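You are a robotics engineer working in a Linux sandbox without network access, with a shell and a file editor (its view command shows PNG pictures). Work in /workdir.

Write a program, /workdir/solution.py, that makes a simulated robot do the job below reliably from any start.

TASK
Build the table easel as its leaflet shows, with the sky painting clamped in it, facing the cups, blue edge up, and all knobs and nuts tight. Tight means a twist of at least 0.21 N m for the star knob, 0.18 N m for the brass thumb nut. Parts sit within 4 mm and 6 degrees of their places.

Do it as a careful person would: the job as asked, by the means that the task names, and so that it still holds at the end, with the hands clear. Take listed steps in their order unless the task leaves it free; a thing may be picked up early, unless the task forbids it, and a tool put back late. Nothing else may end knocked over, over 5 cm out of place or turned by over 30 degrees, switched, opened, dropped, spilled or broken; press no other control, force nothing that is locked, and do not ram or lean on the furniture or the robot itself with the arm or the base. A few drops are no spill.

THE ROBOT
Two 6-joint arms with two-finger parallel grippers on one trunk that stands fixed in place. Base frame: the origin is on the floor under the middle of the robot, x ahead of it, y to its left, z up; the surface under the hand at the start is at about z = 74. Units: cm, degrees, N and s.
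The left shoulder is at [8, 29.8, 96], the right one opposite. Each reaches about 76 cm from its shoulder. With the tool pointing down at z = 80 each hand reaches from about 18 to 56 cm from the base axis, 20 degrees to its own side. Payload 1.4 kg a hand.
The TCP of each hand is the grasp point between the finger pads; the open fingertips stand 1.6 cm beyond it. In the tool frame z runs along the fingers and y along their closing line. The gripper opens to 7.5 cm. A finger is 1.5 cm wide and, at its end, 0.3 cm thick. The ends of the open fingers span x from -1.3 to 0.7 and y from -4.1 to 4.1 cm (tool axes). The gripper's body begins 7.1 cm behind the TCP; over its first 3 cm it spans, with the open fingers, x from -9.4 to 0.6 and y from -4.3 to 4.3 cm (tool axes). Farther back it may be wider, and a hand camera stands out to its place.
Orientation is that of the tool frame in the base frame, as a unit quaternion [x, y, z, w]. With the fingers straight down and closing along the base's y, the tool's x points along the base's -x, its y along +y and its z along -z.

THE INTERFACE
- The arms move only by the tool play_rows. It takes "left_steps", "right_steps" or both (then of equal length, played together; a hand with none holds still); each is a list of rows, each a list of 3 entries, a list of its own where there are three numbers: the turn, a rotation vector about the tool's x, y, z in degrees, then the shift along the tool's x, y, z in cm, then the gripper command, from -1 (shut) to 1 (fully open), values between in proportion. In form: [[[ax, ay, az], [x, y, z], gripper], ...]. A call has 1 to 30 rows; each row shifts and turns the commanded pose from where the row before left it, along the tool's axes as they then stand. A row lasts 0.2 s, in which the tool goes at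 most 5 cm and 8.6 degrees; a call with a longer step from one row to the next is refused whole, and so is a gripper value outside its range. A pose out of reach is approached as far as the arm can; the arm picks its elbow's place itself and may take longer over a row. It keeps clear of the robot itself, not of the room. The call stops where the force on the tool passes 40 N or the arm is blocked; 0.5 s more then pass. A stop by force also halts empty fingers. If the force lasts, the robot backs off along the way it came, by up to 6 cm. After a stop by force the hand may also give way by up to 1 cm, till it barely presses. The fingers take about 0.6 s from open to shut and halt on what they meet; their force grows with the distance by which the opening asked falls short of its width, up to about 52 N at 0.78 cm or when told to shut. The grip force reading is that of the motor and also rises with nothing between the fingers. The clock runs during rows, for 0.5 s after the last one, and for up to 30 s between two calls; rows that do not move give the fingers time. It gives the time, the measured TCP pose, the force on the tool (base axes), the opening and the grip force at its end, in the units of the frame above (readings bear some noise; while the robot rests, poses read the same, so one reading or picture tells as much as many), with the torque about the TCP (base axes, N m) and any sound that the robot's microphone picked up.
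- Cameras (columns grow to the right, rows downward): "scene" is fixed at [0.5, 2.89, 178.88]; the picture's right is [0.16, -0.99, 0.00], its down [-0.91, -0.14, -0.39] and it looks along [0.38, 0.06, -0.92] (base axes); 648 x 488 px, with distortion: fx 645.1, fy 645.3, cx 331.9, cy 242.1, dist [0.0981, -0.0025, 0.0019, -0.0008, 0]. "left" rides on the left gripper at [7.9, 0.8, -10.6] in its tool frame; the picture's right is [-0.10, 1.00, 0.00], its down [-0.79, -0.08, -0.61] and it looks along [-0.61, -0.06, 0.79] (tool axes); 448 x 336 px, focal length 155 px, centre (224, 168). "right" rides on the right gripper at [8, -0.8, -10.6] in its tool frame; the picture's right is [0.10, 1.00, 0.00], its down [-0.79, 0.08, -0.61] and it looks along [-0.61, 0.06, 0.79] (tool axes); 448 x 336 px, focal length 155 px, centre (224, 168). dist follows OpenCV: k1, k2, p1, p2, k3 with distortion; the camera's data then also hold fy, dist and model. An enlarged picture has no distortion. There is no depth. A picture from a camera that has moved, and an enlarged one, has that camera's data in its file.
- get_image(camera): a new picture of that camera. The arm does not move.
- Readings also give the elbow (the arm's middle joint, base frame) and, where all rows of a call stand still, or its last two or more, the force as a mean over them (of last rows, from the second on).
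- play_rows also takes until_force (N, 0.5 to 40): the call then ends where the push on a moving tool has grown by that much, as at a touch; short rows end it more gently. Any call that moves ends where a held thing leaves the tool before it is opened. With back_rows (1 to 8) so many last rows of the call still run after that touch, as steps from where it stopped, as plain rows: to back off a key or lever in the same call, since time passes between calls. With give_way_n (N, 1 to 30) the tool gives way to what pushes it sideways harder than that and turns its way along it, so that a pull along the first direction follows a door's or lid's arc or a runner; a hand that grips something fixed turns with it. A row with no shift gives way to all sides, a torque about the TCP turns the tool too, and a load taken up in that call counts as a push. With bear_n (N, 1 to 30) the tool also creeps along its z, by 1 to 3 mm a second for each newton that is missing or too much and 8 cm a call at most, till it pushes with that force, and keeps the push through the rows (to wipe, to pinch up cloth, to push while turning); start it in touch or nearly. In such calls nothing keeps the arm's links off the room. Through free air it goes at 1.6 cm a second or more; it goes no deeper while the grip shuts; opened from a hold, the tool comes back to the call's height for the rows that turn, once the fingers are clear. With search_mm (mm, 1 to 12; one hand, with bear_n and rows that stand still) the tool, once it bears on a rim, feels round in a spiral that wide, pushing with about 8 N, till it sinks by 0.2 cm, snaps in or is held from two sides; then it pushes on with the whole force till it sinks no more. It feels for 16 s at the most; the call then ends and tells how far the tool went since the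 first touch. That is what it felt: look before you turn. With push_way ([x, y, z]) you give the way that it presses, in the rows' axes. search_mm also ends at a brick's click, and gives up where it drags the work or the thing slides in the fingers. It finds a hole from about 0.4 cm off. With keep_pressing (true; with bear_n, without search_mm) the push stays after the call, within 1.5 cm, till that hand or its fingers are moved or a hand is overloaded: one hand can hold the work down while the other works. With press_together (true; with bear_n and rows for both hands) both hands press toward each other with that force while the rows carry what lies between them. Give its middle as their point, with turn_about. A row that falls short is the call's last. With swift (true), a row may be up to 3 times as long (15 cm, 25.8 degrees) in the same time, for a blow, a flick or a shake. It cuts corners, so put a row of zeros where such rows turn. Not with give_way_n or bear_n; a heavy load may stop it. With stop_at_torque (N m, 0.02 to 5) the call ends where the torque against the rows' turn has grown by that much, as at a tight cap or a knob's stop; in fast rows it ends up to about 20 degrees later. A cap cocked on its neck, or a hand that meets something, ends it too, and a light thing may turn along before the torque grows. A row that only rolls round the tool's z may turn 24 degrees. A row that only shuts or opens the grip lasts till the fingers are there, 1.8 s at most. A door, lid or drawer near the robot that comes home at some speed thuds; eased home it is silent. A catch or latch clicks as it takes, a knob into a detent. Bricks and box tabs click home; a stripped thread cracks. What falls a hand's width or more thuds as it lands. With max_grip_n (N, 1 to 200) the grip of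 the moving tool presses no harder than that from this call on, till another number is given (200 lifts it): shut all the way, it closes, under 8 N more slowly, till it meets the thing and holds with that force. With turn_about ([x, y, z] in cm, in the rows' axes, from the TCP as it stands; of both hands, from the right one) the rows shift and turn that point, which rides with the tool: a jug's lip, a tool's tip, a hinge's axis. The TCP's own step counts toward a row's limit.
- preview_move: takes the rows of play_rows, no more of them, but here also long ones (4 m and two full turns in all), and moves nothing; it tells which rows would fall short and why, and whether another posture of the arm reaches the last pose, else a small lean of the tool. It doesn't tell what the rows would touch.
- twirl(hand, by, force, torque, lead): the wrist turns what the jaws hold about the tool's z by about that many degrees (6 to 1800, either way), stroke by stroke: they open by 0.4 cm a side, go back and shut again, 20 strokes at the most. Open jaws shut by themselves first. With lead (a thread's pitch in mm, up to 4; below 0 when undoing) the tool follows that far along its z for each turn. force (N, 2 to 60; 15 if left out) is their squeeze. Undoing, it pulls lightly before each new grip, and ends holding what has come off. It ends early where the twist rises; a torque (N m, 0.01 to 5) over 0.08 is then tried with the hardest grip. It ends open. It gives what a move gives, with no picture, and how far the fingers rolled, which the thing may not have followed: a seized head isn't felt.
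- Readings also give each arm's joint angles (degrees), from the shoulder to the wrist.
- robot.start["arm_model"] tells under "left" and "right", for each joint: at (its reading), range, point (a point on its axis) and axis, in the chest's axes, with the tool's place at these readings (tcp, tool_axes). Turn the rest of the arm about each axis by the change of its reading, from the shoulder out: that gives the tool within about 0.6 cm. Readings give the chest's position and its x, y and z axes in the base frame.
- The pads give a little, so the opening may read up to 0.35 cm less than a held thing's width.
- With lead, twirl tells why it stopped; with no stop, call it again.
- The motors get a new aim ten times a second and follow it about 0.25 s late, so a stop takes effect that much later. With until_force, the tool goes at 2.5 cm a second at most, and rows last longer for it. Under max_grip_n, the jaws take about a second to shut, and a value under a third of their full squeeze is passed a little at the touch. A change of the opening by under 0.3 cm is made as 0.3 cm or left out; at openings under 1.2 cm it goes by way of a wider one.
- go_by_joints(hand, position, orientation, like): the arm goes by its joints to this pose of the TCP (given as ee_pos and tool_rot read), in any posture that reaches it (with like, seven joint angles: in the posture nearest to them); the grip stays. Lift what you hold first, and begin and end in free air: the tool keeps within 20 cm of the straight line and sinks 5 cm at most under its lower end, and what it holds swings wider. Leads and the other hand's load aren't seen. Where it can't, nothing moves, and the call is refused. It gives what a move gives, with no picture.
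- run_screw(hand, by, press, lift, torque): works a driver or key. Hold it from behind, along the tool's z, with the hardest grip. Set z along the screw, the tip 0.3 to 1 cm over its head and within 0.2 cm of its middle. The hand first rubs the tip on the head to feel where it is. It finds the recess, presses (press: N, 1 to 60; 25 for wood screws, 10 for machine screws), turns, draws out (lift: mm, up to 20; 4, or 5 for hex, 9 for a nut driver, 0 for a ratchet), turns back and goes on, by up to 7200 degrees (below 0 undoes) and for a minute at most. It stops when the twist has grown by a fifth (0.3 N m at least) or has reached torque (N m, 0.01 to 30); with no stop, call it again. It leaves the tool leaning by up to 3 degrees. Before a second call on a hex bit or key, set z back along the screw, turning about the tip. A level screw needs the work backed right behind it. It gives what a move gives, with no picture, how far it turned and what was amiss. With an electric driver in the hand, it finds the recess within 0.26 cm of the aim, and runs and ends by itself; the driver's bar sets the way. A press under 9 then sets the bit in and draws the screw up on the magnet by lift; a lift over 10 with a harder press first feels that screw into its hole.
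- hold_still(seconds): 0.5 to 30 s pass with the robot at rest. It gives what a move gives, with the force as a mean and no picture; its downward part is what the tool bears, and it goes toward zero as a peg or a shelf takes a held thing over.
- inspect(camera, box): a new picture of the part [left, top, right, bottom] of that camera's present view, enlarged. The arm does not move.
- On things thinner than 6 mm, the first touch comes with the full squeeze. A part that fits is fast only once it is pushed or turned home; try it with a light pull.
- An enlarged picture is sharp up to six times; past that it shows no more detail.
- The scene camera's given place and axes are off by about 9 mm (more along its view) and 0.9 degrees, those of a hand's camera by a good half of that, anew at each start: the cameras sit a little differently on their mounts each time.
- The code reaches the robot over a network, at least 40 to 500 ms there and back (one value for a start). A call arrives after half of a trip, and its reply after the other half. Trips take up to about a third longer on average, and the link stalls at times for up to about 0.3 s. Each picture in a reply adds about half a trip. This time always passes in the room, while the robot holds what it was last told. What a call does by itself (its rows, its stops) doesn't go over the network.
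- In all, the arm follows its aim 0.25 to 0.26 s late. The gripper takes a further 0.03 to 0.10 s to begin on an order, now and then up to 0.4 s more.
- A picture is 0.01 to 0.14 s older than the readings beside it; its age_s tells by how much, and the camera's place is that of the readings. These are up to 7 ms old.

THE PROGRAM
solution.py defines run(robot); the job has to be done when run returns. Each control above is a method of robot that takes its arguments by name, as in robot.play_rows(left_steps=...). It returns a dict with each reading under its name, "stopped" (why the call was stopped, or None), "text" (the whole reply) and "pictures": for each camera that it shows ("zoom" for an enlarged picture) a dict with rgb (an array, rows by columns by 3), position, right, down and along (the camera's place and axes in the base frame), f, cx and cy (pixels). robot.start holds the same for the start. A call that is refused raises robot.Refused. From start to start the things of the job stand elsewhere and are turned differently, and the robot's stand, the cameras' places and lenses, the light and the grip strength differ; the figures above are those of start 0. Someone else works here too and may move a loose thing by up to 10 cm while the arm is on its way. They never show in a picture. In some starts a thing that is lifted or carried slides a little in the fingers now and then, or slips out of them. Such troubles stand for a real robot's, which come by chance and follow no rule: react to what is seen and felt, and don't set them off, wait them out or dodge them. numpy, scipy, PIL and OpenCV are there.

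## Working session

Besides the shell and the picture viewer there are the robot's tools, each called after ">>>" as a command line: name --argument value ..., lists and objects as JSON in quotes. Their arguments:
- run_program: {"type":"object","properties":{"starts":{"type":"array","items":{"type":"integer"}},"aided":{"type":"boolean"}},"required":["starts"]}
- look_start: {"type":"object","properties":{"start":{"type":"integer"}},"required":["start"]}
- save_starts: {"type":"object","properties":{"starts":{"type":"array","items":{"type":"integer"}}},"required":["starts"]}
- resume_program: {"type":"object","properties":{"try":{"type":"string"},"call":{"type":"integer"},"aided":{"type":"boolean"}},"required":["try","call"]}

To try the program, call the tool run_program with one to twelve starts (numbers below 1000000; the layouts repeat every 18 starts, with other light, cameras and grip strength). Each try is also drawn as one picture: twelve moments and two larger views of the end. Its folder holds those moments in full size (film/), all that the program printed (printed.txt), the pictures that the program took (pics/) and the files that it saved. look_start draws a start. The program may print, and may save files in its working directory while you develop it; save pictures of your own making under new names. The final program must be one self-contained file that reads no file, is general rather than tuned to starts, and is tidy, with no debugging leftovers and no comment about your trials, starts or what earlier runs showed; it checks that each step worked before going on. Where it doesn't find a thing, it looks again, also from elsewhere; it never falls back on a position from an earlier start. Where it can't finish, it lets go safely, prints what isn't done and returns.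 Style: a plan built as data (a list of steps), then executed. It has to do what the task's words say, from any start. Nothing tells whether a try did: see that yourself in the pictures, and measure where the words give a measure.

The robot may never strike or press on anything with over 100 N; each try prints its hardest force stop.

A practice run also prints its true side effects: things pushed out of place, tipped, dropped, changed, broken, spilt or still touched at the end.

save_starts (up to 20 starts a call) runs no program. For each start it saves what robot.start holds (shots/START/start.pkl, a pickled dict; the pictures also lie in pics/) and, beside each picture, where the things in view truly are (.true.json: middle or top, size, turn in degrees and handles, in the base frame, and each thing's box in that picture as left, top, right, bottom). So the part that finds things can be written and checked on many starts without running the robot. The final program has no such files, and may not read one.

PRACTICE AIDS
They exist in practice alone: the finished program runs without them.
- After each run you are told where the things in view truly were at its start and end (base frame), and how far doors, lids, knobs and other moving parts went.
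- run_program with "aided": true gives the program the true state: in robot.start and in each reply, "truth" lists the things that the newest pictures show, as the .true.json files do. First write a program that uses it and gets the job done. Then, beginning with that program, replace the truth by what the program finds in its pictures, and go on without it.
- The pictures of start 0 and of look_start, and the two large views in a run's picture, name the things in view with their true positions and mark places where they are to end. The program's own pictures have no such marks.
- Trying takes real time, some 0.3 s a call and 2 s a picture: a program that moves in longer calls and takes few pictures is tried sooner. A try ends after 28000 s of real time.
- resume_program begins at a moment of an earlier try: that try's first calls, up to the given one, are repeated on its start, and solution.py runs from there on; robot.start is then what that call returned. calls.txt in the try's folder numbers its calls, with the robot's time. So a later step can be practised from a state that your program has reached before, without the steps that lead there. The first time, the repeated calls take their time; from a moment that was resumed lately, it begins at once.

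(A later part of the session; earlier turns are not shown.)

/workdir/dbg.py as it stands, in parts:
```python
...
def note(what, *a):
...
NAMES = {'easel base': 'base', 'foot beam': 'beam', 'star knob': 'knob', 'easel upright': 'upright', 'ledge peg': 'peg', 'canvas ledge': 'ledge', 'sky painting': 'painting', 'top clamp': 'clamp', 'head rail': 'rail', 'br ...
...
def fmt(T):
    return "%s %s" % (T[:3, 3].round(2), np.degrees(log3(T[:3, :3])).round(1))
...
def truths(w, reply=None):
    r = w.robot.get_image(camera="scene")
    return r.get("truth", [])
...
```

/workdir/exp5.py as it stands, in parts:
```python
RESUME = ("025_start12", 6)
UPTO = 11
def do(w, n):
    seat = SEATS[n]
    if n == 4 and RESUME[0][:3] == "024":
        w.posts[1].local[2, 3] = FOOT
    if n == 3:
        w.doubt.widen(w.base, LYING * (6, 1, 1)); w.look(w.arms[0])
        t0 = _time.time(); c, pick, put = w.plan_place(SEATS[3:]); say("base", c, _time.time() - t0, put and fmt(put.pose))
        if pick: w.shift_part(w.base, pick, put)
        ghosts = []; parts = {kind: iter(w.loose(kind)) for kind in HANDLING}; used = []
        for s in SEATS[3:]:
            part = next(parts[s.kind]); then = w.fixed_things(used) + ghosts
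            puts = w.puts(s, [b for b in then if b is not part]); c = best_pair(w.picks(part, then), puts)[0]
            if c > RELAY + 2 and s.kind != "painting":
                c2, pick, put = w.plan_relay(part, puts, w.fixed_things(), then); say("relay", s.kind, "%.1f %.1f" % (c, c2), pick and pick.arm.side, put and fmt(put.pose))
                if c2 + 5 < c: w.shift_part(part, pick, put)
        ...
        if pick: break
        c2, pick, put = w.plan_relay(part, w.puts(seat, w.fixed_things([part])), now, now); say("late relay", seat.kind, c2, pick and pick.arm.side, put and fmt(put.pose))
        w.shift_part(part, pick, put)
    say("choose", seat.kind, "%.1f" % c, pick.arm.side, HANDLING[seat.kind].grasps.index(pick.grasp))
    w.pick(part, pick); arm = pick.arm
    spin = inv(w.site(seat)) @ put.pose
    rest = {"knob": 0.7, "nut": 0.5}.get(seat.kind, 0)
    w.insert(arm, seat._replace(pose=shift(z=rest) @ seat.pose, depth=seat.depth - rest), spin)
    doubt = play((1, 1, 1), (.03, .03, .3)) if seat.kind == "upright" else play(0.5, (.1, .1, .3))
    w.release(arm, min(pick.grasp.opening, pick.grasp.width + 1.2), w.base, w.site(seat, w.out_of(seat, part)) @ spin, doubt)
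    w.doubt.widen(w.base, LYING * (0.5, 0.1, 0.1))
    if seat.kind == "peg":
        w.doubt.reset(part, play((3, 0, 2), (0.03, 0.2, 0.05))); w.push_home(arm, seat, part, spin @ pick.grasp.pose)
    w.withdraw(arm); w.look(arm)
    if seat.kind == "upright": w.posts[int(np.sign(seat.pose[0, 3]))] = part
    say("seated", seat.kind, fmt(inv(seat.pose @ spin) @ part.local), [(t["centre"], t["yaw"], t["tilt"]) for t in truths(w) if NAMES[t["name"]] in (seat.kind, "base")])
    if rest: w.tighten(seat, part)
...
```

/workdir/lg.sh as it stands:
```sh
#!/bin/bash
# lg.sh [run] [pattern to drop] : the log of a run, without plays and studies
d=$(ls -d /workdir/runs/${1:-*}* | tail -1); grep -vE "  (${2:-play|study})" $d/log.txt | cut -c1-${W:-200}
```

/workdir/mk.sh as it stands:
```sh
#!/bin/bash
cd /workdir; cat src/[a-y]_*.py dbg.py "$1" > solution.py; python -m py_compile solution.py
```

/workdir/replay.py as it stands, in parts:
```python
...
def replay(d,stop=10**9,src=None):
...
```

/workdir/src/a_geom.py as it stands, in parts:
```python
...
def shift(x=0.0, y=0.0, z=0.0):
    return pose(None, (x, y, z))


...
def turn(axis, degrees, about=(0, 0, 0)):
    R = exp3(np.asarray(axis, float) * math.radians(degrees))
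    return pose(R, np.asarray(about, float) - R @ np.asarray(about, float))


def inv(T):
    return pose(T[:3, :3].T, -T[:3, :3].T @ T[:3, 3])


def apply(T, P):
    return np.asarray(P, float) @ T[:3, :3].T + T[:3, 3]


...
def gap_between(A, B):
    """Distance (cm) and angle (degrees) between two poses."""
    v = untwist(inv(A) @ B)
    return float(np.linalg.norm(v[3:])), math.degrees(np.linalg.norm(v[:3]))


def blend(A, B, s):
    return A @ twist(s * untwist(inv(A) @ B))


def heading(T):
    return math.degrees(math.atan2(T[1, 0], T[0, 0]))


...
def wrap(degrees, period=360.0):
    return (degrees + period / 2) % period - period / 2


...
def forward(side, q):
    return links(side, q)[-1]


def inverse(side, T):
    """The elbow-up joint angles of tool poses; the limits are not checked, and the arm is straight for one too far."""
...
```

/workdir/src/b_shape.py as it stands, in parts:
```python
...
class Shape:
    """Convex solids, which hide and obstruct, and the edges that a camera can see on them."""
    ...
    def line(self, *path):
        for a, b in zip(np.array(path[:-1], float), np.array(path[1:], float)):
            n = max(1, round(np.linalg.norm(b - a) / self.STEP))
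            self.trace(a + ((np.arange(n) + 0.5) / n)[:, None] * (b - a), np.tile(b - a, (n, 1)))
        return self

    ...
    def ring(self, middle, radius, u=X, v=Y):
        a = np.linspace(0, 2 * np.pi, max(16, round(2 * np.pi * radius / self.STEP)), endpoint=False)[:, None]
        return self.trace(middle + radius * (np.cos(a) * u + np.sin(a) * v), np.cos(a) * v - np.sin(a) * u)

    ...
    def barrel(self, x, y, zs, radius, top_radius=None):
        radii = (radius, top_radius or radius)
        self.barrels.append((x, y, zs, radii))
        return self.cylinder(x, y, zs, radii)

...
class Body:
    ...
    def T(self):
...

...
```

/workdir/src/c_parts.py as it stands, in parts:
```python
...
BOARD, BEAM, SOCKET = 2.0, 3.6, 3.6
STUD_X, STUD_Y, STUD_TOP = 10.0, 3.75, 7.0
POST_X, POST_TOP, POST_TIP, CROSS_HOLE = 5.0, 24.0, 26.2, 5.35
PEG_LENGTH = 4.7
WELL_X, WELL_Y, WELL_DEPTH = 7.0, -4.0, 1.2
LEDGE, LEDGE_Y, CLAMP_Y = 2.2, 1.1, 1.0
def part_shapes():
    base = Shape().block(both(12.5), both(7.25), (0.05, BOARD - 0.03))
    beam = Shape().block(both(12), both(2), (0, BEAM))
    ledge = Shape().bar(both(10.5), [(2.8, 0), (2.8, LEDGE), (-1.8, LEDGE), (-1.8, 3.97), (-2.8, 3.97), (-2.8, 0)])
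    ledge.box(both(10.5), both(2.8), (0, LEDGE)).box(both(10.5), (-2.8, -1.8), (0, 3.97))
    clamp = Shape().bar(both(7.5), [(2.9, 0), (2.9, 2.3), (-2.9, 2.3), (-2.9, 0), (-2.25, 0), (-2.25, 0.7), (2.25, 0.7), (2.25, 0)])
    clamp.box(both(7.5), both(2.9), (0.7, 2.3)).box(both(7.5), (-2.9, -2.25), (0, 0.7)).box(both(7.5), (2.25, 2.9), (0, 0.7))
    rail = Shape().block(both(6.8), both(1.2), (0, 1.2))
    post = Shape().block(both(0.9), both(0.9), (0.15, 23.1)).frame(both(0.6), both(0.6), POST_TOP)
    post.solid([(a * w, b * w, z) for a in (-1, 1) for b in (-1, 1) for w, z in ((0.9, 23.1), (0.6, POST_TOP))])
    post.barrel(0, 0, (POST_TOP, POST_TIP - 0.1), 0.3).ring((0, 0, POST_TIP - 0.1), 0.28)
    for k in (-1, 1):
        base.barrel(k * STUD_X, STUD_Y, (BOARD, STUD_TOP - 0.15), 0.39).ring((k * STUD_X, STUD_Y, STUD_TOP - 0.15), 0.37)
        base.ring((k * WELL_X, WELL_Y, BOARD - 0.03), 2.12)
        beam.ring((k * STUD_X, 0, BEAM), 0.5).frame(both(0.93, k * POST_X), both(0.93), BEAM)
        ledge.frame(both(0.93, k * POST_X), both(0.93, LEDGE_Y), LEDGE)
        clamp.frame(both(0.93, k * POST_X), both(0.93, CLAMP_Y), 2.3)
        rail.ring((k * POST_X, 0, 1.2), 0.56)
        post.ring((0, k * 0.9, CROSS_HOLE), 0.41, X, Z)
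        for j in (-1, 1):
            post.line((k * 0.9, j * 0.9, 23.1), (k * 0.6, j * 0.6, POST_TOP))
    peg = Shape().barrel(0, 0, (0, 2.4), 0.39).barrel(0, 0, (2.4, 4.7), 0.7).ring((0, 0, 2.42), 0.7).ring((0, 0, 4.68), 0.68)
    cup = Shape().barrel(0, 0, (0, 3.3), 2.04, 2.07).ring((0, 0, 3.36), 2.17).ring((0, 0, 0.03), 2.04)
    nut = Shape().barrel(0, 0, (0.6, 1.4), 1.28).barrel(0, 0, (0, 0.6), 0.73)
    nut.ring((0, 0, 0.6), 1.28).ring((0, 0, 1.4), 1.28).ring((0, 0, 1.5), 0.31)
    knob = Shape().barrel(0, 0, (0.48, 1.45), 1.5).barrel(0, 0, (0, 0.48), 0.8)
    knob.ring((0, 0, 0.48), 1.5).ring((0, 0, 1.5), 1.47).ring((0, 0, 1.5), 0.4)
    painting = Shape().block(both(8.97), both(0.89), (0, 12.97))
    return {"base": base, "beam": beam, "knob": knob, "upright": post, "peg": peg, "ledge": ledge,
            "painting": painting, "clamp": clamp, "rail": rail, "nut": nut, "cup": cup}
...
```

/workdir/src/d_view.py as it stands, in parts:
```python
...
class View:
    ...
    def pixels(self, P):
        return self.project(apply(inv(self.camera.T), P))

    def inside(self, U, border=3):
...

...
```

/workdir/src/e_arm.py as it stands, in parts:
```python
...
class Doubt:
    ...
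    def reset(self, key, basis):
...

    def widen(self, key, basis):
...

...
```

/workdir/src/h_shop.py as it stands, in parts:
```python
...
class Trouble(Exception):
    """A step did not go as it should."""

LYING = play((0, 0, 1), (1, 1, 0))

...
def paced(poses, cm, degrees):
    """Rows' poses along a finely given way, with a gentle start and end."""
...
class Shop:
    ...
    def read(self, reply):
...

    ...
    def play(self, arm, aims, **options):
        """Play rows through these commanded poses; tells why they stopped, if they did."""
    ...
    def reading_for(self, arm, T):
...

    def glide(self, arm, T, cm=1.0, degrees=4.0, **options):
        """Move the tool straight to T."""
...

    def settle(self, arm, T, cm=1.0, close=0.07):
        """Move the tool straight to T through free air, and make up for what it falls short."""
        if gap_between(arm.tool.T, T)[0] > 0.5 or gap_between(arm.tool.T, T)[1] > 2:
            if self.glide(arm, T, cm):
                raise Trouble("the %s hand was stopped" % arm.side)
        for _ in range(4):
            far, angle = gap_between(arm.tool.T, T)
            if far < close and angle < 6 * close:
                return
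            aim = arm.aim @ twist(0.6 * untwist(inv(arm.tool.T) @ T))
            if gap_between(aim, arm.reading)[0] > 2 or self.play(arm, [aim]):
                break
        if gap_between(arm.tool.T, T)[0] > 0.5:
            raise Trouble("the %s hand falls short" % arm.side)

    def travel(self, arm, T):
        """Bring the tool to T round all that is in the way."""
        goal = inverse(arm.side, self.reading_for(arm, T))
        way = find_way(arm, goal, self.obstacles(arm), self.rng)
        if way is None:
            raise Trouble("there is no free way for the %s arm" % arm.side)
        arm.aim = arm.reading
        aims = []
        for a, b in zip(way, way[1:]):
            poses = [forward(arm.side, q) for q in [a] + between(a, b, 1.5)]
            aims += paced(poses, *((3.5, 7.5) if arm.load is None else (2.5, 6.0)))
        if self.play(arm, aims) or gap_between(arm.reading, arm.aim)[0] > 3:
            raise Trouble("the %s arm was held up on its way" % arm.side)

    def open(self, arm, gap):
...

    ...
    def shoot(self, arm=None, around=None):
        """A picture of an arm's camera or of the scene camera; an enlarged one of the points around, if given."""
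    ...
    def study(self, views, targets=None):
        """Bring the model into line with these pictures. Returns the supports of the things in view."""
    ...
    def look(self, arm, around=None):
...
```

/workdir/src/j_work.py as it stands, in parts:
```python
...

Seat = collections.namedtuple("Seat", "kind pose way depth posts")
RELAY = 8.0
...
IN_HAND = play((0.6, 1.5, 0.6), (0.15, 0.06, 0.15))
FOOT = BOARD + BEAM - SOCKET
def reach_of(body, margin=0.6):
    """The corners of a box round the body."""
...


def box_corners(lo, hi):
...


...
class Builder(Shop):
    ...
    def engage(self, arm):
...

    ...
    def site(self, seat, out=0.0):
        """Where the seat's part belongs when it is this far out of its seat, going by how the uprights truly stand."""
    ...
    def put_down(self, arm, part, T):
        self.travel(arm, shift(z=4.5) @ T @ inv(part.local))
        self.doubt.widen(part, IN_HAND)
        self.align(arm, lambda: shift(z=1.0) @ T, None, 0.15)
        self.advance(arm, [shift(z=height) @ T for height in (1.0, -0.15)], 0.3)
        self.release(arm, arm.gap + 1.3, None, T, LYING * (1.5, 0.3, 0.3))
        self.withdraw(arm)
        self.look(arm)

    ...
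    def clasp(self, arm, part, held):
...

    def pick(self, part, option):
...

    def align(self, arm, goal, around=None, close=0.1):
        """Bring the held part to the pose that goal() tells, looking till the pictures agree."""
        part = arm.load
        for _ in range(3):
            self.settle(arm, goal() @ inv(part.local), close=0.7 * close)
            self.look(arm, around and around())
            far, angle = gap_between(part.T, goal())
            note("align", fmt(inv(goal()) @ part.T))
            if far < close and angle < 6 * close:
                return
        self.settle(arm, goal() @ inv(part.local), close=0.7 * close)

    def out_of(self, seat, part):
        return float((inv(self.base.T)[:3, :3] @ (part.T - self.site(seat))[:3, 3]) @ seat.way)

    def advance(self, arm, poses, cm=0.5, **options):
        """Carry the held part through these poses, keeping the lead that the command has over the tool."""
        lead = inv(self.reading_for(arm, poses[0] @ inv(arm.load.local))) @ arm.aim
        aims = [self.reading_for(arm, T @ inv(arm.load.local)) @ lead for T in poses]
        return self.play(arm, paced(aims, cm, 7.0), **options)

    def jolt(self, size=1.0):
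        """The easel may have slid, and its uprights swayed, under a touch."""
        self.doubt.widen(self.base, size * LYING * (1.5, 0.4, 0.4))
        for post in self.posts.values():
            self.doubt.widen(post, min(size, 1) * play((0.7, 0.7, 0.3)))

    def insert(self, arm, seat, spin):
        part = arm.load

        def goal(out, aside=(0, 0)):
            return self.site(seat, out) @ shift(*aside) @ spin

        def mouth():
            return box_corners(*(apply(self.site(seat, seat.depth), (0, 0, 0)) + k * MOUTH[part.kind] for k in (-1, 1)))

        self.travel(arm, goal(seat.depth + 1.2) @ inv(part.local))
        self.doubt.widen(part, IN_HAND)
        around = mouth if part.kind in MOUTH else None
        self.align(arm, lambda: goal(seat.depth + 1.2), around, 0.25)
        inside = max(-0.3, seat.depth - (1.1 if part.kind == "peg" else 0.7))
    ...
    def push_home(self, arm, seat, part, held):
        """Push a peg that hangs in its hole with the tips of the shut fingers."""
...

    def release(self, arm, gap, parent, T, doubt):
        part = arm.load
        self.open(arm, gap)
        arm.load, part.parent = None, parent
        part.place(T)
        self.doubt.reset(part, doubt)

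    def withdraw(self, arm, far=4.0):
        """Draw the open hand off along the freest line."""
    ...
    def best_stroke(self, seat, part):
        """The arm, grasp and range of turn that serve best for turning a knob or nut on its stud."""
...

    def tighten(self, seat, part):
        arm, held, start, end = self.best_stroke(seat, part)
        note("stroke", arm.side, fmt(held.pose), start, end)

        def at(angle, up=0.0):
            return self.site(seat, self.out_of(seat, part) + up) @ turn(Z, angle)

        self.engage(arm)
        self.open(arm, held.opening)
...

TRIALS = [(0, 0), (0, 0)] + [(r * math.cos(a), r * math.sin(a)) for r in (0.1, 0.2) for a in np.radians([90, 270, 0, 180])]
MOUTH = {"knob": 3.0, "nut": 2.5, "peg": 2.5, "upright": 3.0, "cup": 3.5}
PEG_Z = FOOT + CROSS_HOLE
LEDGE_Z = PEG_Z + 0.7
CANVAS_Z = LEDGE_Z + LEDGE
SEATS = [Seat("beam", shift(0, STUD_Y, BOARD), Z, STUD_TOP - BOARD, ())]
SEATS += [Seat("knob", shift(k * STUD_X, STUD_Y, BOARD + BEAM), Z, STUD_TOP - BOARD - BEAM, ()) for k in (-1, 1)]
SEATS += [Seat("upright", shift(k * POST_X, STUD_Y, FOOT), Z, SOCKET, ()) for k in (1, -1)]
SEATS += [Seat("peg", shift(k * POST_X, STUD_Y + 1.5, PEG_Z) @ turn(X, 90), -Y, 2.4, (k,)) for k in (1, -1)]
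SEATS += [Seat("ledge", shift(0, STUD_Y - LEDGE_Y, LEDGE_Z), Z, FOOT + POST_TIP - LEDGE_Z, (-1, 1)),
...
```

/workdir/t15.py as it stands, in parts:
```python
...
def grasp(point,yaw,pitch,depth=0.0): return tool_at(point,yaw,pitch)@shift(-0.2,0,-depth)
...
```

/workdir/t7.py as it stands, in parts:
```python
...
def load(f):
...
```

View /workdir/tmp/a.png

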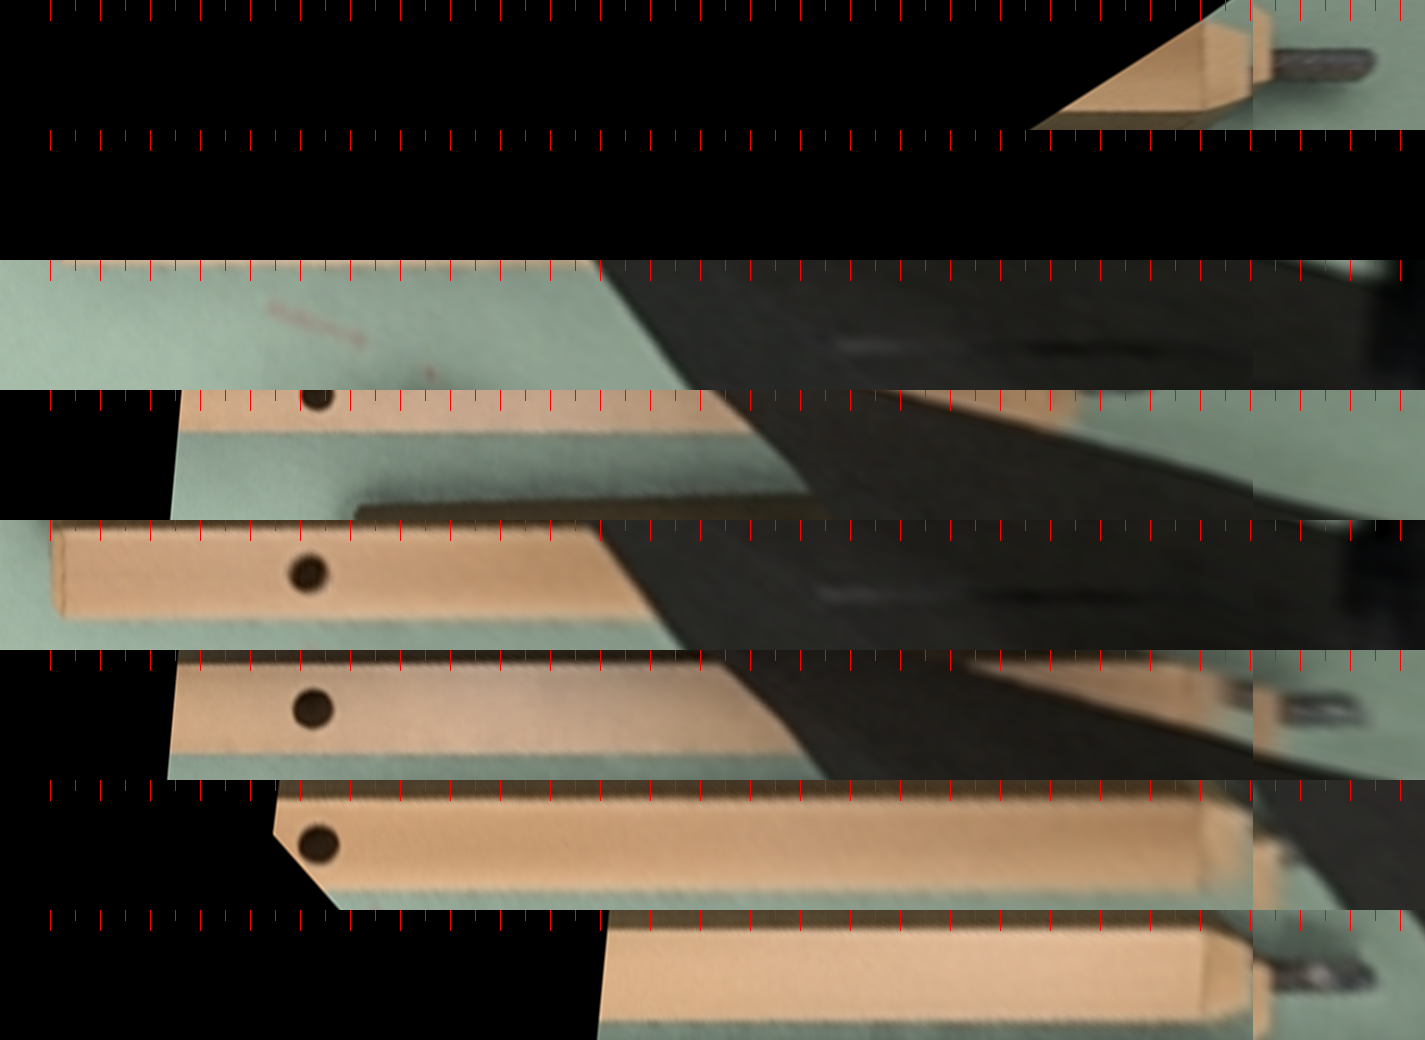

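```bash
cd /workdir; python - <<'E'
s=open('src/c_parts.py').read()
s=s.replace("5.0, 24.0, 26.2, 5.35","5.0, 23.8, 26.2, 5.2").replace("PEG_LENGTH = 4.7","PEG_SHANK, PEG_LENGTH = 2.6, 4.9")
s=s.replace("(0.15, 23.1)","(0.1, 22.9)").replace("(0.9, 23.1)","(0.9, 22.9)").replace("j * 0.9, 23.1)","j * 0.9, 22.9)")
s=s.replace("peg = Shape().barrel(0, 0, (0, 2.4), 0.39).barrel(0, 0, (2.4, 4.7), 0.7).ring((0, 0, 2.42), 0.7).ring((0, 0, 4.68), 0.68)",
"peg = Shape().barrel(0, 0, (0.1, PEG_SHANK), 0.39).barrel(0, 0, (PEG_SHANK, PEG_LENGTH - 0.05), 0.7)\n    peg.ring((0, 0, PEG_SHANK), 0.7).ring((0, 0, PEG_LENGTH - 0.05), 0.67)")
open('src/c_parts.py','w').write(s)
E
cat > t19.py <<'E'
from replay import *
import numpy as np
ims=[]
for run,base,stop in (('024',426,552),('024',426,564),('026',643,656),('026',643,665),('026',643,675),('026',643,678)):
    G=replay('runs/%s_start12'%run,stop=stop-base); W=G['W']; v=G['SHOTS'][-1] if run=='026' or stop==564 else G['SHOTS'][-2]
    for p in [t for t in W.things if t.kind=='peg']:
        if not v.inside(v.pixels(p.T[:3,3]+.5*p.T[:3,2])) : continue
        zs=np.arange(-.7,5.7,.015); xs=np.arange(-1.1,1.1,.015); Zs,Xs=np.meshgrid(zs,xs)
        side=G['unit'](np.cross(p.T[:3,2],v.camera.T[:3,3]-p.T[:3,3]))
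        U=v.pixels(p.T[:3,3]+Xs.reshape(-1,1)*side+Zs.reshape(-1,1)*p.T[:3,2]).reshape(Xs.shape+(2,)).astype(np.float32)
        im=cv2.remap(v.rgb,U[...,0],U[...,1],cv2.INTER_CUBIC)
        for z in np.arange(0,5.6,.5): cv2.line(im,(int((z+.7)/.015),0),(int((z+.7)/.015),20 if z%1==0 else 10),(255,0,0))
        ims.append(im)
while len(ims)%3: ims.append(ims[0]*0)
cv2.imwrite('tmp/a.png',np.vstack([np.hstack(ims[k:k+3]) for k in range(0,len(ims),3)])[...,::-1])
E
python t19.py
```

```text
diverged at 118 play_rows get_image
diverged at 118 play_rows get_image
```

View /workdir/tmp/a.png

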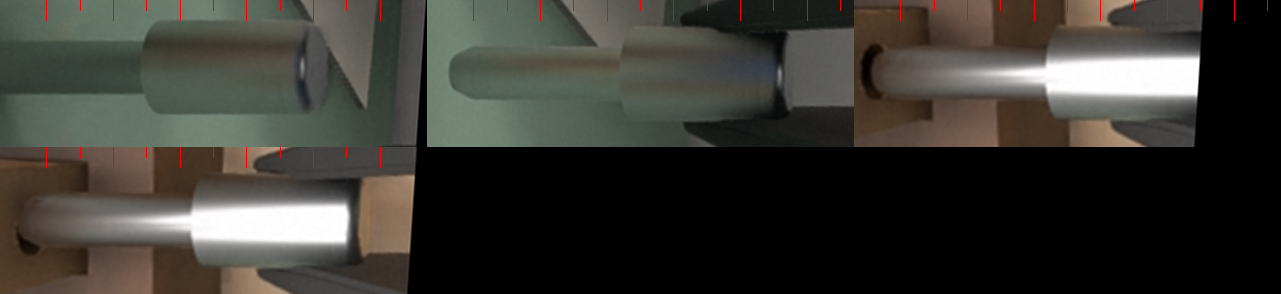

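```bash
cd /workdir; python - <<'E'
s=open('src/c_parts.py').read()
s=s.replace("peg = Shape().barrel(0, 0, (0.1, PEG_SHANK), 0.39).barrel(0, 0, (PEG_SHANK, PEG_LENGTH - 0.05), 0.7)\n    peg.ring((0, 0, PEG_SHANK), 0.7).ring((0, 0, PEG_LENGTH - 0.05), 0.67)",
"peg = Shape().barrel(0, 0, (0, 0.25), 0.27, 0.39).barrel(0, 0, (0.25, PEG_SHANK), 0.39).ring((0, 0, 0.01), 0.27)\n    peg.barrel(0, 0, (PEG_SHANK, PEG_LENGTH - 0.05), 0.7).ring((0, 0, PEG_SHANK), 0.7).ring((0, 0, PEG_LENGTH - 0.04), 0.66)")
open('src/c_parts.py','w').write(s)
s=open('src/j_work.py').read()
s=s.replace('Seat("peg", shift(k * POST_X, STUD_Y + 1.5, PEG_Z) @ turn(X, 90), -Y, 2.4, (k,))','Seat("peg", shift(k * POST_X, STUD_Y + PEG_SHANK - 0.9, PEG_Z) @ turn(X, 90), -Y, PEG_SHANK, (k,))')
a=s.index("    def insert(self"); b=s.index("    def release(self")
s=s[:a]+'''    def wiggle(self, arm, seat, spin, start, end, size):
        """Feed a peg along its hole while its tip plays from side to side and up and down."""
        steps = np.arange(1, 31)
        sizes = size * np.minimum(1, np.minimum(steps, 30 - steps) / 5)
        self.play(arm, [self.reading_for(arm, self.site(seat, start + (end - start) * k / 30) @ shift(
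            r * math.sin(k * np.pi / 3), 0.6 * r * math.sin(k * np.pi / 7)) @ spin @ inv(arm.load.local)) @ lead
            for lead in [inv(arm.reading) @ arm.aim] for k, r in zip(steps, sizes)])

    def insert(self, arm, seat, spin):
        part = arm.load

        def goal(out, aside=(0, 0)):
            return self.site(seat, out) @ shift(*aside) @ spin

        def mouth():
            return box_corners(*(apply(self.site(seat, seat.depth), (0, 0, 0)) + k * MOUTH[part.kind] for k in (-1, 1)))

        self.travel(arm, goal(seat.depth + 1.2) @ inv(part.local))
        self.doubt.widen(part, IN_HAND)
        around = mouth if part.kind in MOUTH else None
        self.align(arm, lambda: goal(seat.depth + 1.2), around, 0.25)
        inside = max(-0.3, seat.depth - 0.8)
        for aside in TRIALS:
            self.align(arm, lambda: goal(seat.depth + 0.35, aside), around)
            if part.kind == "peg":
                self.wiggle(arm, seat, spin, seat.depth + 0.35, inside, 0.25)
            else:
                self.advance(arm, [goal(seat.depth + 0.35, aside), goal(inside, aside)], 0.25)
            note("entry", aside, inside, self.out_of(seat, part), fmt(inv(goal(0)) @ part.T))
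            if self.out_of(seat, part) > max(inside, 0) + 0.2 and not seat.posts:
                way = -inv(arm.tool.T)[:3, :3] @ self.base.T[:3, :3] @ seat.way
                self.play(arm, [arm.aim] * 3, bear_n=5, search_mm=4, push_way=way.round(3).tolist())
                arm.aim = arm.reading
                note("felt", self.out_of(seat, part), fmt(inv(goal(0)) @ part.T))
            self.jolt()
            self.look(arm, around and around())
            note("seen", self.out_of(seat, part), fmt(inv(goal(0)) @ part.T))
            if self.out_of(seat, part) < max(inside, 0) + (0.45 if part.kind == "peg" else 0.25):
                break
            self.advance(arm, [part.T, shift(*(self.base.T[:3, :3] @ seat.way)) @ part.T])
        else:
            raise Trouble("the %s does not go in" % part.kind)
        for _ in range(12):
            out = self.out_of(seat, part)
            if out < 0.2:
                return
            stop = out - 5 if out > 6 else -0.25
            if part.kind == "peg":
                stop, stopped = max(out - 1.2, -0.2), None
                self.wiggle(arm, seat, spin, out, stop, 0.2)
            else:
                arm.aim = arm.reading
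                aims = [self.reading_for(arm, goal(h) @ inv(part.local)) for h in np.linspace(out - 0.5, stop, 4)]
                stopped = self.play(arm, paced([arm.aim] + aims, 0.5, 4), until_force=10)
            note("down", stopped, self.out_of(seat, part), fmt(inv(goal(0)) @ part.T))
            self.jolt(0.5)
            self.look(arm, around and around())
            note("seen", self.out_of(seat, part), fmt(inv(goal(0)) @ part.T), fmt(self.base.T))
            if stop < 0 and self.out_of(seat, part) < 0.6 and part.kind != "peg":
                return
        raise Trouble("the %s does not go home" % part.kind)

'''+s[b:]
open('src/j_work.py','w').write(s)
s=open('exp5.py').read()
s=s.replace('RESUME = ("025_start12", 6)','RESUME = ("025_start12", 5)')
s=s.replace("""    if seat.kind == "peg":
        w.doubt.reset(part, play((3, 0, 2), (0.03, 0.2, 0.05))); w.push_home(arm, seat, part, spin @ pick.grasp.pose)
""","")
s=s.replace("""    if n == 4 and RESUME[0][:3] == "024":
        w.posts[1].local[2, 3] = FOOT""","""    if n == 5 and RESUME[0][:3] == "025":
        for p in w.posts.values(): p.local[2, 3] = FOOT; w.doubt.reset(p, play((1, 1, 1), (.03, .03, .02)))""")
s=s.replace("play((1, 1, 1), (.03, .03, .3))","play((1, 1, 1), (.03, .03, .1))")
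open('exp5.py','w').write(s)
E
./mk.sh exp5.py
```

```text
(no output)
```

>>> resume_program --try "025_start12" --call 606 --aided true

```text
start 12: the program ran to its end; ended at 1111 s after 181 calls; force stops 0; side effects: none; picture: runs/029_start12/film.png
truly, at the start (base frame, cm): easel base middle [40.6, 16.6, 77.5], turned -91.0 degrees; foot beam middle [22.0, 17.4, 75.8], turned -90.0 degrees; easel upright middle [41.8, 34.0, 74.9], turned -88.0 degrees; ledge peg middle [60.2, -1.2, 76.4], turned 69.0 degrees; dipper cup middle [25.9, -18.6, 75.7], turned 143.0 degrees; easel upright middle [35.6, 38.2, 74.9], turned -90.0 degrees; ledge peg middle [58.4, 4.7, 76.4], turned -95.0 degrees; dipper cup middle [36.3, -25.4, 75.7], turned 110.0 degrees; canvas ledge middle [35.6, 43.6, 76.0], turned 0.0 degrees; sky painting middle [49.1, -12.6, 81.3], turned -92.0 degrees; top clamp middle [39.5, -11.3, 75.1], turned 82.0 degrees; head rail middle [24.4, -5.4, 74.6], turned -92.0 degrees; star knob middle [31.4, -3.9, 74.7], turned 71.0 degrees; brass thumb nut middle [55.0, 15.6, 74.7], turned 171.0 degrees; star knob middle [29.3, 17.0, 74.7], turned 69.0 degrees; brass thumb nut middle [52.1, 2.7, 74.7], turned 126.0 degrees
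truly, at the end (base frame, cm): easel base middle [42.3, 14.1, 77.5], turned -49.0 degrees; foot beam middle [45.1, 16.7, 77.8], turned -49.0 degrees; easel upright middle [41.8, 20.4, 89.1], turned -49.0 degrees; dipper cup middle [25.9, -18.6, 75.7], turned 143.0 degrees; easel upright middle [48.3, 12.9, 89.1], turned -49.0 degrees; ledge peg middle [41.2, 19.9, 81.2], turned 132.0 degrees; dipper cup middle [36.3, -25.4, 75.7], turned 110.0 degrees; canvas ledge middle [44.2, 15.9, 83.9], turned -49.0 degrees; sky painting middle [49.1, -12.6, 81.3], turned -92.0 degrees; top clamp middle [36.2, -12.1, 75.1], turned -45.0 degrees; head rail middle [24.4, -5.4, 74.6], turned -92.0 degrees; star knob middle [38.5, 24.1, 80.3], turned 137.0 degrees; brass thumb nut middle [55.0, 15.6, 74.7], turned 171.0 degrees; brass thumb nut middle [52.1, 2.7, 74.7], turned 126.0 degrees; peg block middle [53.5, 23.0, 74.9], turned -107.0 degrees; long stretcher bar middle [22.5, -64.0, 75.7], turned 90.0 degrees
```

```bash
cd /workdir; W=230 ./lg.sh '*' 'play|study' | grep -v " place \| align " | tail -70
```

```text
   0 #606 CHECKPOINT 5
   0 #606 choose peg 6.5 left 7
 899 #623 lifted [-0.14 -0.04  0.05] [-0.4  0.7 -0. ]
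 921 #637 entry (0, 0) 1.8 2.11353107889839 [0.43 0.14 2.07] [ 0.3 -0.8 -0.1]
 921 #639 seen 2.678415531162177 [0.45 0.13 2.64] [ 1.9 -1.  -0.1]
 945 #663 entry (0, 0) 1.8 1.8590361110679698 [-0.07  0.02  1.82] [ 0.2 -0.   0.1]
 945 #665 seen 1.947044984156879 [-0.13  0.04  1.91] [0.4 0.1 0. ]
 952 #666 down None 0.7883458822451034 [-0.09  0.01  0.75] [-0.1  0.5  0.1]
 952 #668 seen 0.8288645606118794 [-0.12  0.03  0.79] [-0.3  0.5  0.1] [42.32 14.14 74.  ] [  0.    0.  -48.7]
 960 #669 down None -0.021697890509800827 [-0.02  0.02 -0.06] [-0.  -0.2 -0. ]
 960 #671 seen 0.04145217832591426 [-0.11  0.04  0.  ] [-0.1 -0.1 -0. ] [42.31 14.15 74.  ] [  0.    0.  -48.7]
 964 #675 seated peg [-0.1  -0.13 -0.05] [-0.1 -0.   0. ] [([42.3, 14.1, 77.5], -49.0, 0), ([47.8, 12.4, 81.2], -49.0, 91), ([58.4, 4.7, 76.4], -95.0, 0)]
 964 #675 CHECKPOINT 6
 964 #675 choose peg 7.3 left 7
 993 #701 lifted [-0.16 -0.03  0.11] [-0.3  0.5 -0. ]
1014 #711 entry (0, 0) 1.8 1.7676114634712263 [ 0.01 -0.07  1.76] [-0.2  0.3 -0.4]
1014 #713 seen 1.8403521930184843 [-0.1  -0.02  1.83] [ 0.5 -0.  -0.4]
1021 #714 down None 0.6491196487172918 [-0.1  -0.01  0.64] [0.3 0.1 0.1]
1021 #716 seen 0.6253247472505892 [-0.14 -0.01  0.62] [0.3 0.2 0.1] [42.28 14.17 74.  ] [  0.    0.  -48.7]
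1029 #717 down None -0.1449881781049336 [-0.08 -0.03 -0.15] [-0.   0.2 -0. ]
1029 #719 seen 0.04878746894373349 [-0.14 -0.01  0.04] [-0.   0.3  0. ] [42.32 14.24 74.  ] [  0.    0.  -48.9]
1032 #723 seated peg [-0.13 -0.14 -0.02] [ 0.2 -0.  -0. ] [([42.3, 14.1, 77.5], -49.0, 0), ([47.8, 12.4, 81.2], -49.0, 91), ([41.2, 20.0, 81.2], 131.0, 91)]
1032 #723 CHECKPOINT 7
1032 #723 choose ledge 1.5 left 2
1057 #739 lifted [ 0.06 -0.02 -0.21] [-0.3  1.5 -0.1]
1075 #752 entry (0, 0) 19.5 19.72051992957192 [ 0.03  0.07 19.72] [-0.2  0.1 -0.1]
1075 #753 seen 19.777552372479207 [-0.03  0.08 19.78] [-0.2  0.   0. ]
1090 #770 entry (0, 0) 19.5 19.32798014861845 [-0.07 -0.16 19.33] [-0.5  0.4 -0.1]
1090 #771 seen 19.309782485629142 [-0.13 -0.17 19.31] [-0.5  0.5 -0.1]
1093 #772 down None 14.559824189004928 [ 0.47 -0.09 14.56] [ 0.1 -0.6 -0.1]
1093 #773 seen 14.616401057344504 [ 0.47  0.07 14.62] [ 0.2 -0.6  0.2] [42.44 13.99 74.  ] [  0.    0.  -49.5]
1095 #774 down stopped in row 5 (left hand): the force on the tool changed by as much as was asked; the commanded pose now lies on the row's line, as far along as the tool got 14.571713344595196 [ 0.46  0.15 14.57] [ 0.1 -1.4 -0. 
1095 #775 seen 14.633520811657917 [ 0.49  0.11 14.63] [ 0.1 -1.5 -0.1] [42.42 14.02 74.  ] [  0.    0.  -49.4]
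1097 #776 down stopped in row 4 (left hand): the force on the tool changed by as much as was asked; the commanded pose now lies on the row's line, as far along as the tool got 14.539358351016745 [ 0.38  0.05 14.54] [-0.3 -1.2 -0.5
1097 #777 seen 14.5146031818511 [ 0.32  0.08 14.52] [-0.2 -1.2 -0.3] [42.46 13.99 74.  ] [  0.    0.  -49.4]
1100 #778 down None 9.282279581710867 [-0.03 -0.1   9.28] [ 0.2  1.3 -1.1]
1100 #779 seen 9.347598212942188 [ 0.17 -0.06  9.35] [ 0.3  1.3 -1.3] [42.36 14.09 74.  ] [  0.    0.  -49.2]
1104 #780 down None 4.267116044695825 [0.04 0.07 4.27] [ 0.2 -0.1 -0.5]
1104 #781 seen 4.262176994587023 [0.08 0.01 4.26] [ 0.2 -0.2 -0.5] [42.33 14.12 74.  ] [  0.    0.  -49.4]
1107 #782 down None -0.13437371773379425 [ 0.14 -0.03 -0.13] [ 0.2 -0.5 -0.2]
1107 #783 seen -0.12198548086547589 [ 0.14  0.04 -0.12] [ 0.2 -0.4  0.1] [42.29 14.09 74.  ] [  0.    0.  -49.6]
1110 #787 Traceback (most recent call last):
  File "solution.py", line 1600, in run
    checkpoint(w, n); do(w, n)
                      ~~^^^^^^
  File "solution.py", line 1594, in do
    say("seated", seat.kind, fmt(inv(seat.pose @ spin) @ part.local), [(t["centre"], t["yaw"], t["tilt"]) for t in truths(w) if NAMES[t["name"]] in (seat.kind, "base")])
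                                                                                                                                ~~~~~^^^^^^^^^^^
KeyError: 'peg block'
```

```bash
cd /workdir; python - <<'E'
s=open('src/h_shop.py').read()
a=s.index("    def settle(self"); b=s.index("    def travel(self")
s=s[:a]+'''    def shaken(self, arm, aims, sizes):
        """The aims with a tremor of the joints laid over them, which undoes their friction."""
        return [forward(arm.side, inverse(arm.side, aim) + (-1) ** k * size * TREMOR) for k, (aim, size) in enumerate(zip(aims, sizes))]

    def settle(self, arm, T, cm=1.0, close=0.07):
        """Move the tool straight to T through free air, and make up for what it falls short."""
        for trust in (1.0, 0.7, 0.6):
            goal = self.reading_for(arm, T)
            aims = paced([arm.aim, goal], cm, 4.0) + self.shaken(arm, [goal] * 9, np.linspace(1, 0, 9))
            if self.play(arm, aims) or gap_between(arm.aim, arm.reading)[0] > 2:
                raise Trouble("the %s hand was stopped" % arm.side)
            arm.aim = blend(arm.aim, arm.reading, trust)
            far, angle = gap_between(arm.tool.T, T)
            if far < close and angle < 6 * close:
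                return
        if far > 0.5:
            raise Trouble("the %s hand falls short" % arm.side)

'''+s[b:]
s=s.replace("LYING = play(","TREMOR = np.array([0.45, 0.45, 0.55, 0.7, 0.7, 0.7])\nLYING = play(")
open('src/h_shop.py','w').write(s)

s=open('src/j_work.py').read()
s=s.replace('"kind pose way depth posts"','"kind pose way depth bite posts"')
a=s.index("    def align(self"); b=s.index("    def release(self")
s=s[:a]+'''    def align(self, arm, goal, around=None, close=0.1):
        """Bring the held part to the pose that goal() tells, looking till the pictures agree."""
        part = arm.load
        for _ in range(2):
            self.settle(arm, goal() @ inv(part.local), close=close)
            self.look(arm, around and around())
            far, angle = gap_between(part.T, goal())
            note("align", fmt(inv(goal()) @ part.T))
            if far < close and angle < 6 * close:
                return
        self.settle(arm, goal() @ inv(part.local), close=close)

    def out_of(self, seat, part):
        return float((inv(self.base.T)[:3, :3] @ (part.T - self.site(seat))[:3, 3]) @ seat.way)

    def jolt(self, size=1.0):
        """The easel may have slid, and its uprights swayed, under a touch."""
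        self.doubt.widen(self.base, size * LYING * (1.5, 0.4, 0.4))
        for post in self.posts.values():
            self.doubt.widen(post, min(size, 1) * play((0.7, 0.7, 0.3)))

    def feed(self, arm, goal, start, end, rows, wiggle=0.0, **options):
        """Carry the held part from goal(start) to goal(end), trembling, and with its tip playing about by wiggle."""
        steps = np.arange(1, rows + 1)
        sizes = np.minimum(1, np.minimum(steps, rows - steps) / 3)
        asides = wiggle * sizes[:, None] * np.c_[np.sin(steps * np.pi / 3), 0.6 * np.sin(steps * np.pi / 7)]
        aims = [self.reading_for(arm, goal(start + (end - start) * min(1, k / (rows - 2)), aside) @ inv(arm.load.local))
                for k, aside in zip(steps, asides)]
        return self.play(arm, self.shaken(arm, aims, 0.8 * sizes), **options)

    def insert(self, arm, seat, spin):
        part = arm.load
        level = part.kind == "peg"

        def mouth():
            return box_corners(*(apply(self.site(seat, seat.depth), (0, 0, 0)) + k * MOUTH[part.kind] for k in (-1, 1)))

        def goal(out, aside=(0, 0)):
            return self.site(seat, out) @ shift(*(trial + aside)) @ spin

        def check(size):
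            self.jolt(size)
            self.look(arm, around and around())
            note("seen", round(self.out_of(seat, part), 2), fmt(inv(goal(0)) @ part.T), fmt(self.base.T))
            return self.out_of(seat, part)

        trial, around = TRIALS[0], mouth if part.kind in MOUTH else None
        self.travel(arm, goal(seat.depth + 1.2) @ inv(part.local))
        self.doubt.widen(part, IN_HAND)
        self.align(arm, lambda: goal(seat.depth + 1.2), around, 0.3)
        inside = seat.depth - seat.bite
        for trial in TRIALS:
            self.align(arm, lambda: goal(seat.depth + 0.35), around)
            self.feed(arm, goal, seat.depth + 0.35, inside, 30 if level else 10 + int(3 * seat.bite), 0.25 * level)
            note("entry", trial, inside, self.out_of(seat, part), fmt(inv(goal(0)) @ part.T))
            if self.out_of(seat, part) > max(inside, 0) + 0.2 and not seat.posts:
                way = -inv(arm.tool.T)[:3, :3] @ self.base.T[:3, :3] @ seat.way
                self.play(arm, [arm.aim] * 3, bear_n=5, search_mm=4, push_way=way.round(3).tolist())
                arm.aim = arm.reading
                note("felt", self.out_of(seat, part), fmt(inv(goal(0)) @ part.T))
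            out = check(1.0)
            if out < max(inside, 0) + (0.45 if level else 0.3):
                break
            self.glide(arm, shift(*(self.base.T[:3, :3] @ seat.way * (seat.depth + 0.6 - out))) @ arm.tool.T, 0.5)
        else:
            raise Trouble("the %s does not go in" % part.kind)
        trial = TRIALS[0]
        for _ in range(10):
            if out < 0.2:
                return
            stop = out - (1.3 if level else 5)
            stop = stop if stop > 0.4 else -0.2
            if level:
                stopped = self.feed(arm, goal, out, stop, 30, 0.2)
            else:
                arm.aim = arm.reading
                stopped = self.feed(arm, goal, out, stop, 6 + int(3 * (out - stop)), until_force=12)
            note("down", stopped and stopped[:40], self.out_of(seat, part), fmt(inv(goal(0)) @ part.T))
            out = check(0.5)
            if stop < 0 and out < 0.35 and not level:
                return
        raise Trouble("the %s does not go home" % part.kind)

'''+s[b:]
s=s.replace("""        self.align(arm, lambda: shift(z=1.0) @ T, None, 0.15)
        self.advance(arm, [shift(z=height) @ T for height in (1.0, -0.15)], 0.3)
""","""        self.align(arm, lambda: shift(z=1.0) @ T, None, 0.25)
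        self.feed(arm, lambda height, aside: shift(z=height) @ T, 1.0, -0.15, 8)
""")
a=s.index("    def tighten(self"); b=s.index("TRIALS =")
s=s[:a]+'''    def stroke(self, arm, seat, out, start, end, degrees, **options):
        """Turn the held knob or nut from one angle to another; tells the angle that it reached and why it stopped."""
        angles = np.linspace(start, end, 2 + int((start - end) / 10))
        aims = [self.reading_for(arm, self.site(seat, out + (angle - start) / 3000) @ turn(Z, angle) @ inv(arm.load.local))
                for angle in angles]
        stopped = self.play(arm, paced(aims, 2.0, degrees), **options)
        return end + wrap(heading(inv(self.site(seat)) @ arm.load.T) - end - 120) + 120, stopped

    def tighten(self, seat, part):
        arm, held, start, end = self.best_stroke(seat, part)
        note("stroke", arm.side, fmt(held.pose), start, end)

        def at(angle, up=0.0):
            return self.site(seat, self.out_of(seat, part) + up) @ turn(Z, angle)

        self.engage(arm)
        self.open(arm, held.opening)
        self.travel(arm, at(start, 2.5) @ held.pose)
        self.look(arm, reach_of(part, 2))
        for stroke in range(60):
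            self.settle(arm, at(start) @ held.pose, close=0.3)
            self.study([self.shoot(arm, reach_of(part, 3))])
            self.settle(arm, at(start) @ held.pose, close=0.15)
            out = self.out_of(seat, part)
            self.clasp(arm, part, held)
            reached, stopped = self.stroke(arm, seat, out, start, end, 7.0, stop_at_torque=0.15)
            note("turned", stroke, round(out, 2), round(start - reached), stopped and stopped[:60], fmt(self.base.T), [t["centre"] + [t["yaw"]] for t in truths(self) if NAMES.get(t["name"]) == part.kind])
            if stopped:
                return
            self.release(arm, held.opening, self.base, self.site(seat, out), play(0, (0.02, 0.02, 0.1)))
            self.jolt(0.3)
            aims = [self.reading_for(arm, at(angle) @ held.pose) for angle in np.linspace(reached, start, 20)]
            self.play(arm, paced([arm.aim] + aims, 3, 8))
        self.withdraw(arm)


'''+s[b:]
s=s.replace("TRIALS = [(0, 0), (0, 0)] + [(r * math.cos(a), r * math.sin(a)) for r in (0.1, 0.2) for a in np.radians([90, 270, 0, 180])]",
"TRIALS = np.array([(0, 0), (0, 0)] + [(r * math.cos(a), r * math.sin(a)) for r in (0.1, 0.2) for a in np.radians([270, 90, 0, 180])])")
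a=s.index("SEATS = [")
s=s[:a]+'''SEATS = [Seat("beam", shift(0, STUD_Y, BOARD), Z, STUD_TOP - BOARD, 0.8, ())]
SEATS += [Seat("knob", shift(k * STUD_X, STUD_Y, BOARD + BEAM), Z, STUD_TOP - BOARD - BEAM, 1.0, ()) for k in (-1, 1)]
SEATS += [Seat("upright", shift(k * POST_X, STUD_Y, FOOT), Z, SOCKET, 0.8, ()) for k in (1, -1)]
SEATS += [Seat("peg", shift(k * POST_X, STUD_Y + PEG_SHANK - 0.9, PEG_Z) @ turn(X, 90), -Y, PEG_SHANK, 0.8, (k,)) for k in (1, -1)]
SEATS += [Seat("ledge", shift(0, STUD_Y - LEDGE_Y, LEDGE_Z), Z, FOOT + POST_TIP - LEDGE_Z, 3.6, (-1, 1)),
          Seat("painting", shift(0, STUD_Y - 1.9, CANVAS_Z), Z, 1.8, 0.8, (-1, 1)),
          Seat("clamp", shift(0, STUD_Y - CLAMP_Y, CANVAS_Z + 12.3), Z, FOOT + POST_TIP - CANVAS_Z - 12.3, 4.0, (-1, 1)),
          Seat("rail", shift(0, STUD_Y, FOOT + POST_TOP), Z, POST_TIP - POST_TOP, 0.8, (-1, 1))]
SEATS += [Seat("nut", shift(k * POST_X, STUD_Y, FOOT + POST_TOP + 1.2), Z, POST_TIP - POST_TOP - 1.2, 0.9, (k,)) for k in (-1, 1)]
SEATS += [Seat("cup", shift(k * WELL_X, WELL_Y, BOARD - WELL_DEPTH), Z, WELL_DEPTH, 0.7, ()) for k in (-1, 1)]
'''
open('src/j_work.py','w').write(s)
s=open('exp5.py').read()
s=s.replace('RESUME = ("025_start12", 5)','RESUME = ("029_start12", 7)').replace('NAMES[t["name"]] in','NAMES.get(t["name"]) in')
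s=s.replace("""    if n == 5 and RESUME[0][:3] == "025":
        for p in w.posts.values(): p.local[2, 3] = FOOT; w.doubt.reset(p, play((1, 1, 1), (.03, .03, .02)))
""","").replace("        w.doubt.widen(w.base, LYING * (6, 1, 1)); w.look(w.arms[0])\n","").replace("UPTO = 11","UPTO = 12")
s=s.replace("w.doubt.widen(w.base, LYING * (0.5, 0.1, 0.1))","w.jolt(0.3)")
open('exp5.py','w').write(s)
E
./mk.sh exp5.py
```

```text
(no output)
```

>>> resume_program --try "029_start12" --call 723 --aided true

```text
start 12: the program ran to its end; ended at 1815 s after 369 calls; force stops 0; side effects: easel nut0 is still touched; picture: runs/030_start12/film.png
truly, at the start (base frame, cm): easel base middle [40.6, 16.6, 77.5], turned -91.0 degrees; foot beam middle [22.0, 17.4, 75.8], turned -90.0 degrees; easel upright middle [41.8, 34.0, 74.9], turned -88.0 degrees; ledge peg middle [60.2, -1.2, 76.4], turned 69.0 degrees; dipper cup middle [25.9, -18.6, 75.7], turned 143.0 degrees; easel upright middle [35.6, 38.2, 74.9], turned -90.0 degrees; ledge peg middle [58.4, 4.7, 76.4], turned -95.0 degrees; dipper cup middle [36.3, -25.4, 75.7], turned 110.0 degrees; canvas ledge middle [35.6, 43.6, 76.0], turned 0.0 degrees; sky painting middle [49.1, -12.6, 81.3], turned -92.0 degrees; top clamp middle [39.5, -11.3, 75.1], turned 82.0 degrees; head rail middle [24.4, -5.4, 74.6], turned -92.0 degrees; star knob middle [31.4, -3.9, 74.7], turned 71.0 degrees; brass thumb nut middle [55.0, 15.6, 74.7], turned 171.0 degrees; star knob middle [29.3, 17.0, 74.7], turned 69.0 degrees; brass thumb nut middle [52.1, 2.7, 74.7], turned 126.0 degrees
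truly, at the end (base frame, cm): easel base middle [42.3, 14.1, 77.5], turned -49.0 degrees; easel upright middle [41.8, 20.5, 89.1], turned -48.0 degrees; dipper cup middle [25.9, -18.6, 75.7], turned 143.0 degrees; easel upright middle [48.4, 13.0, 89.1], turned -49.0 degrees; dipper cup middle [36.3, -25.4, 75.7], turned 110.0 degrees; canvas ledge middle [44.2, 16.0, 83.9], turned -49.0 degrees; sky painting middle [43.5, 15.3, 90.5], turned -49.0 degrees; top clamp middle [44.3, 16.1, 97.5], turned -49.0 degrees; head rail middle [45.1, 16.8, 100.4], turned -49.0 degrees; brass thumb nut middle [41.8, 20.5, 101.7], turned 178.0 degrees; brass thumb nut middle [52.1, 2.7, 74.7], turned 126.0 degrees; long stretcher bar middle [22.5, -64.0, 75.7], turned 90.0 degrees; easel leaflet middle [72.2, 32.7, 87.3], turned -93.0 degrees; short stretcher bar middle [30.5, -38.5, 75.7], turned -90.0 degrees; canvas holder middle [48.8, -12.5, 75.5], turned -92.0 degrees; short stretcher bar middle [30.5, -31.5, 75.7], turned 90.0 degrees
```

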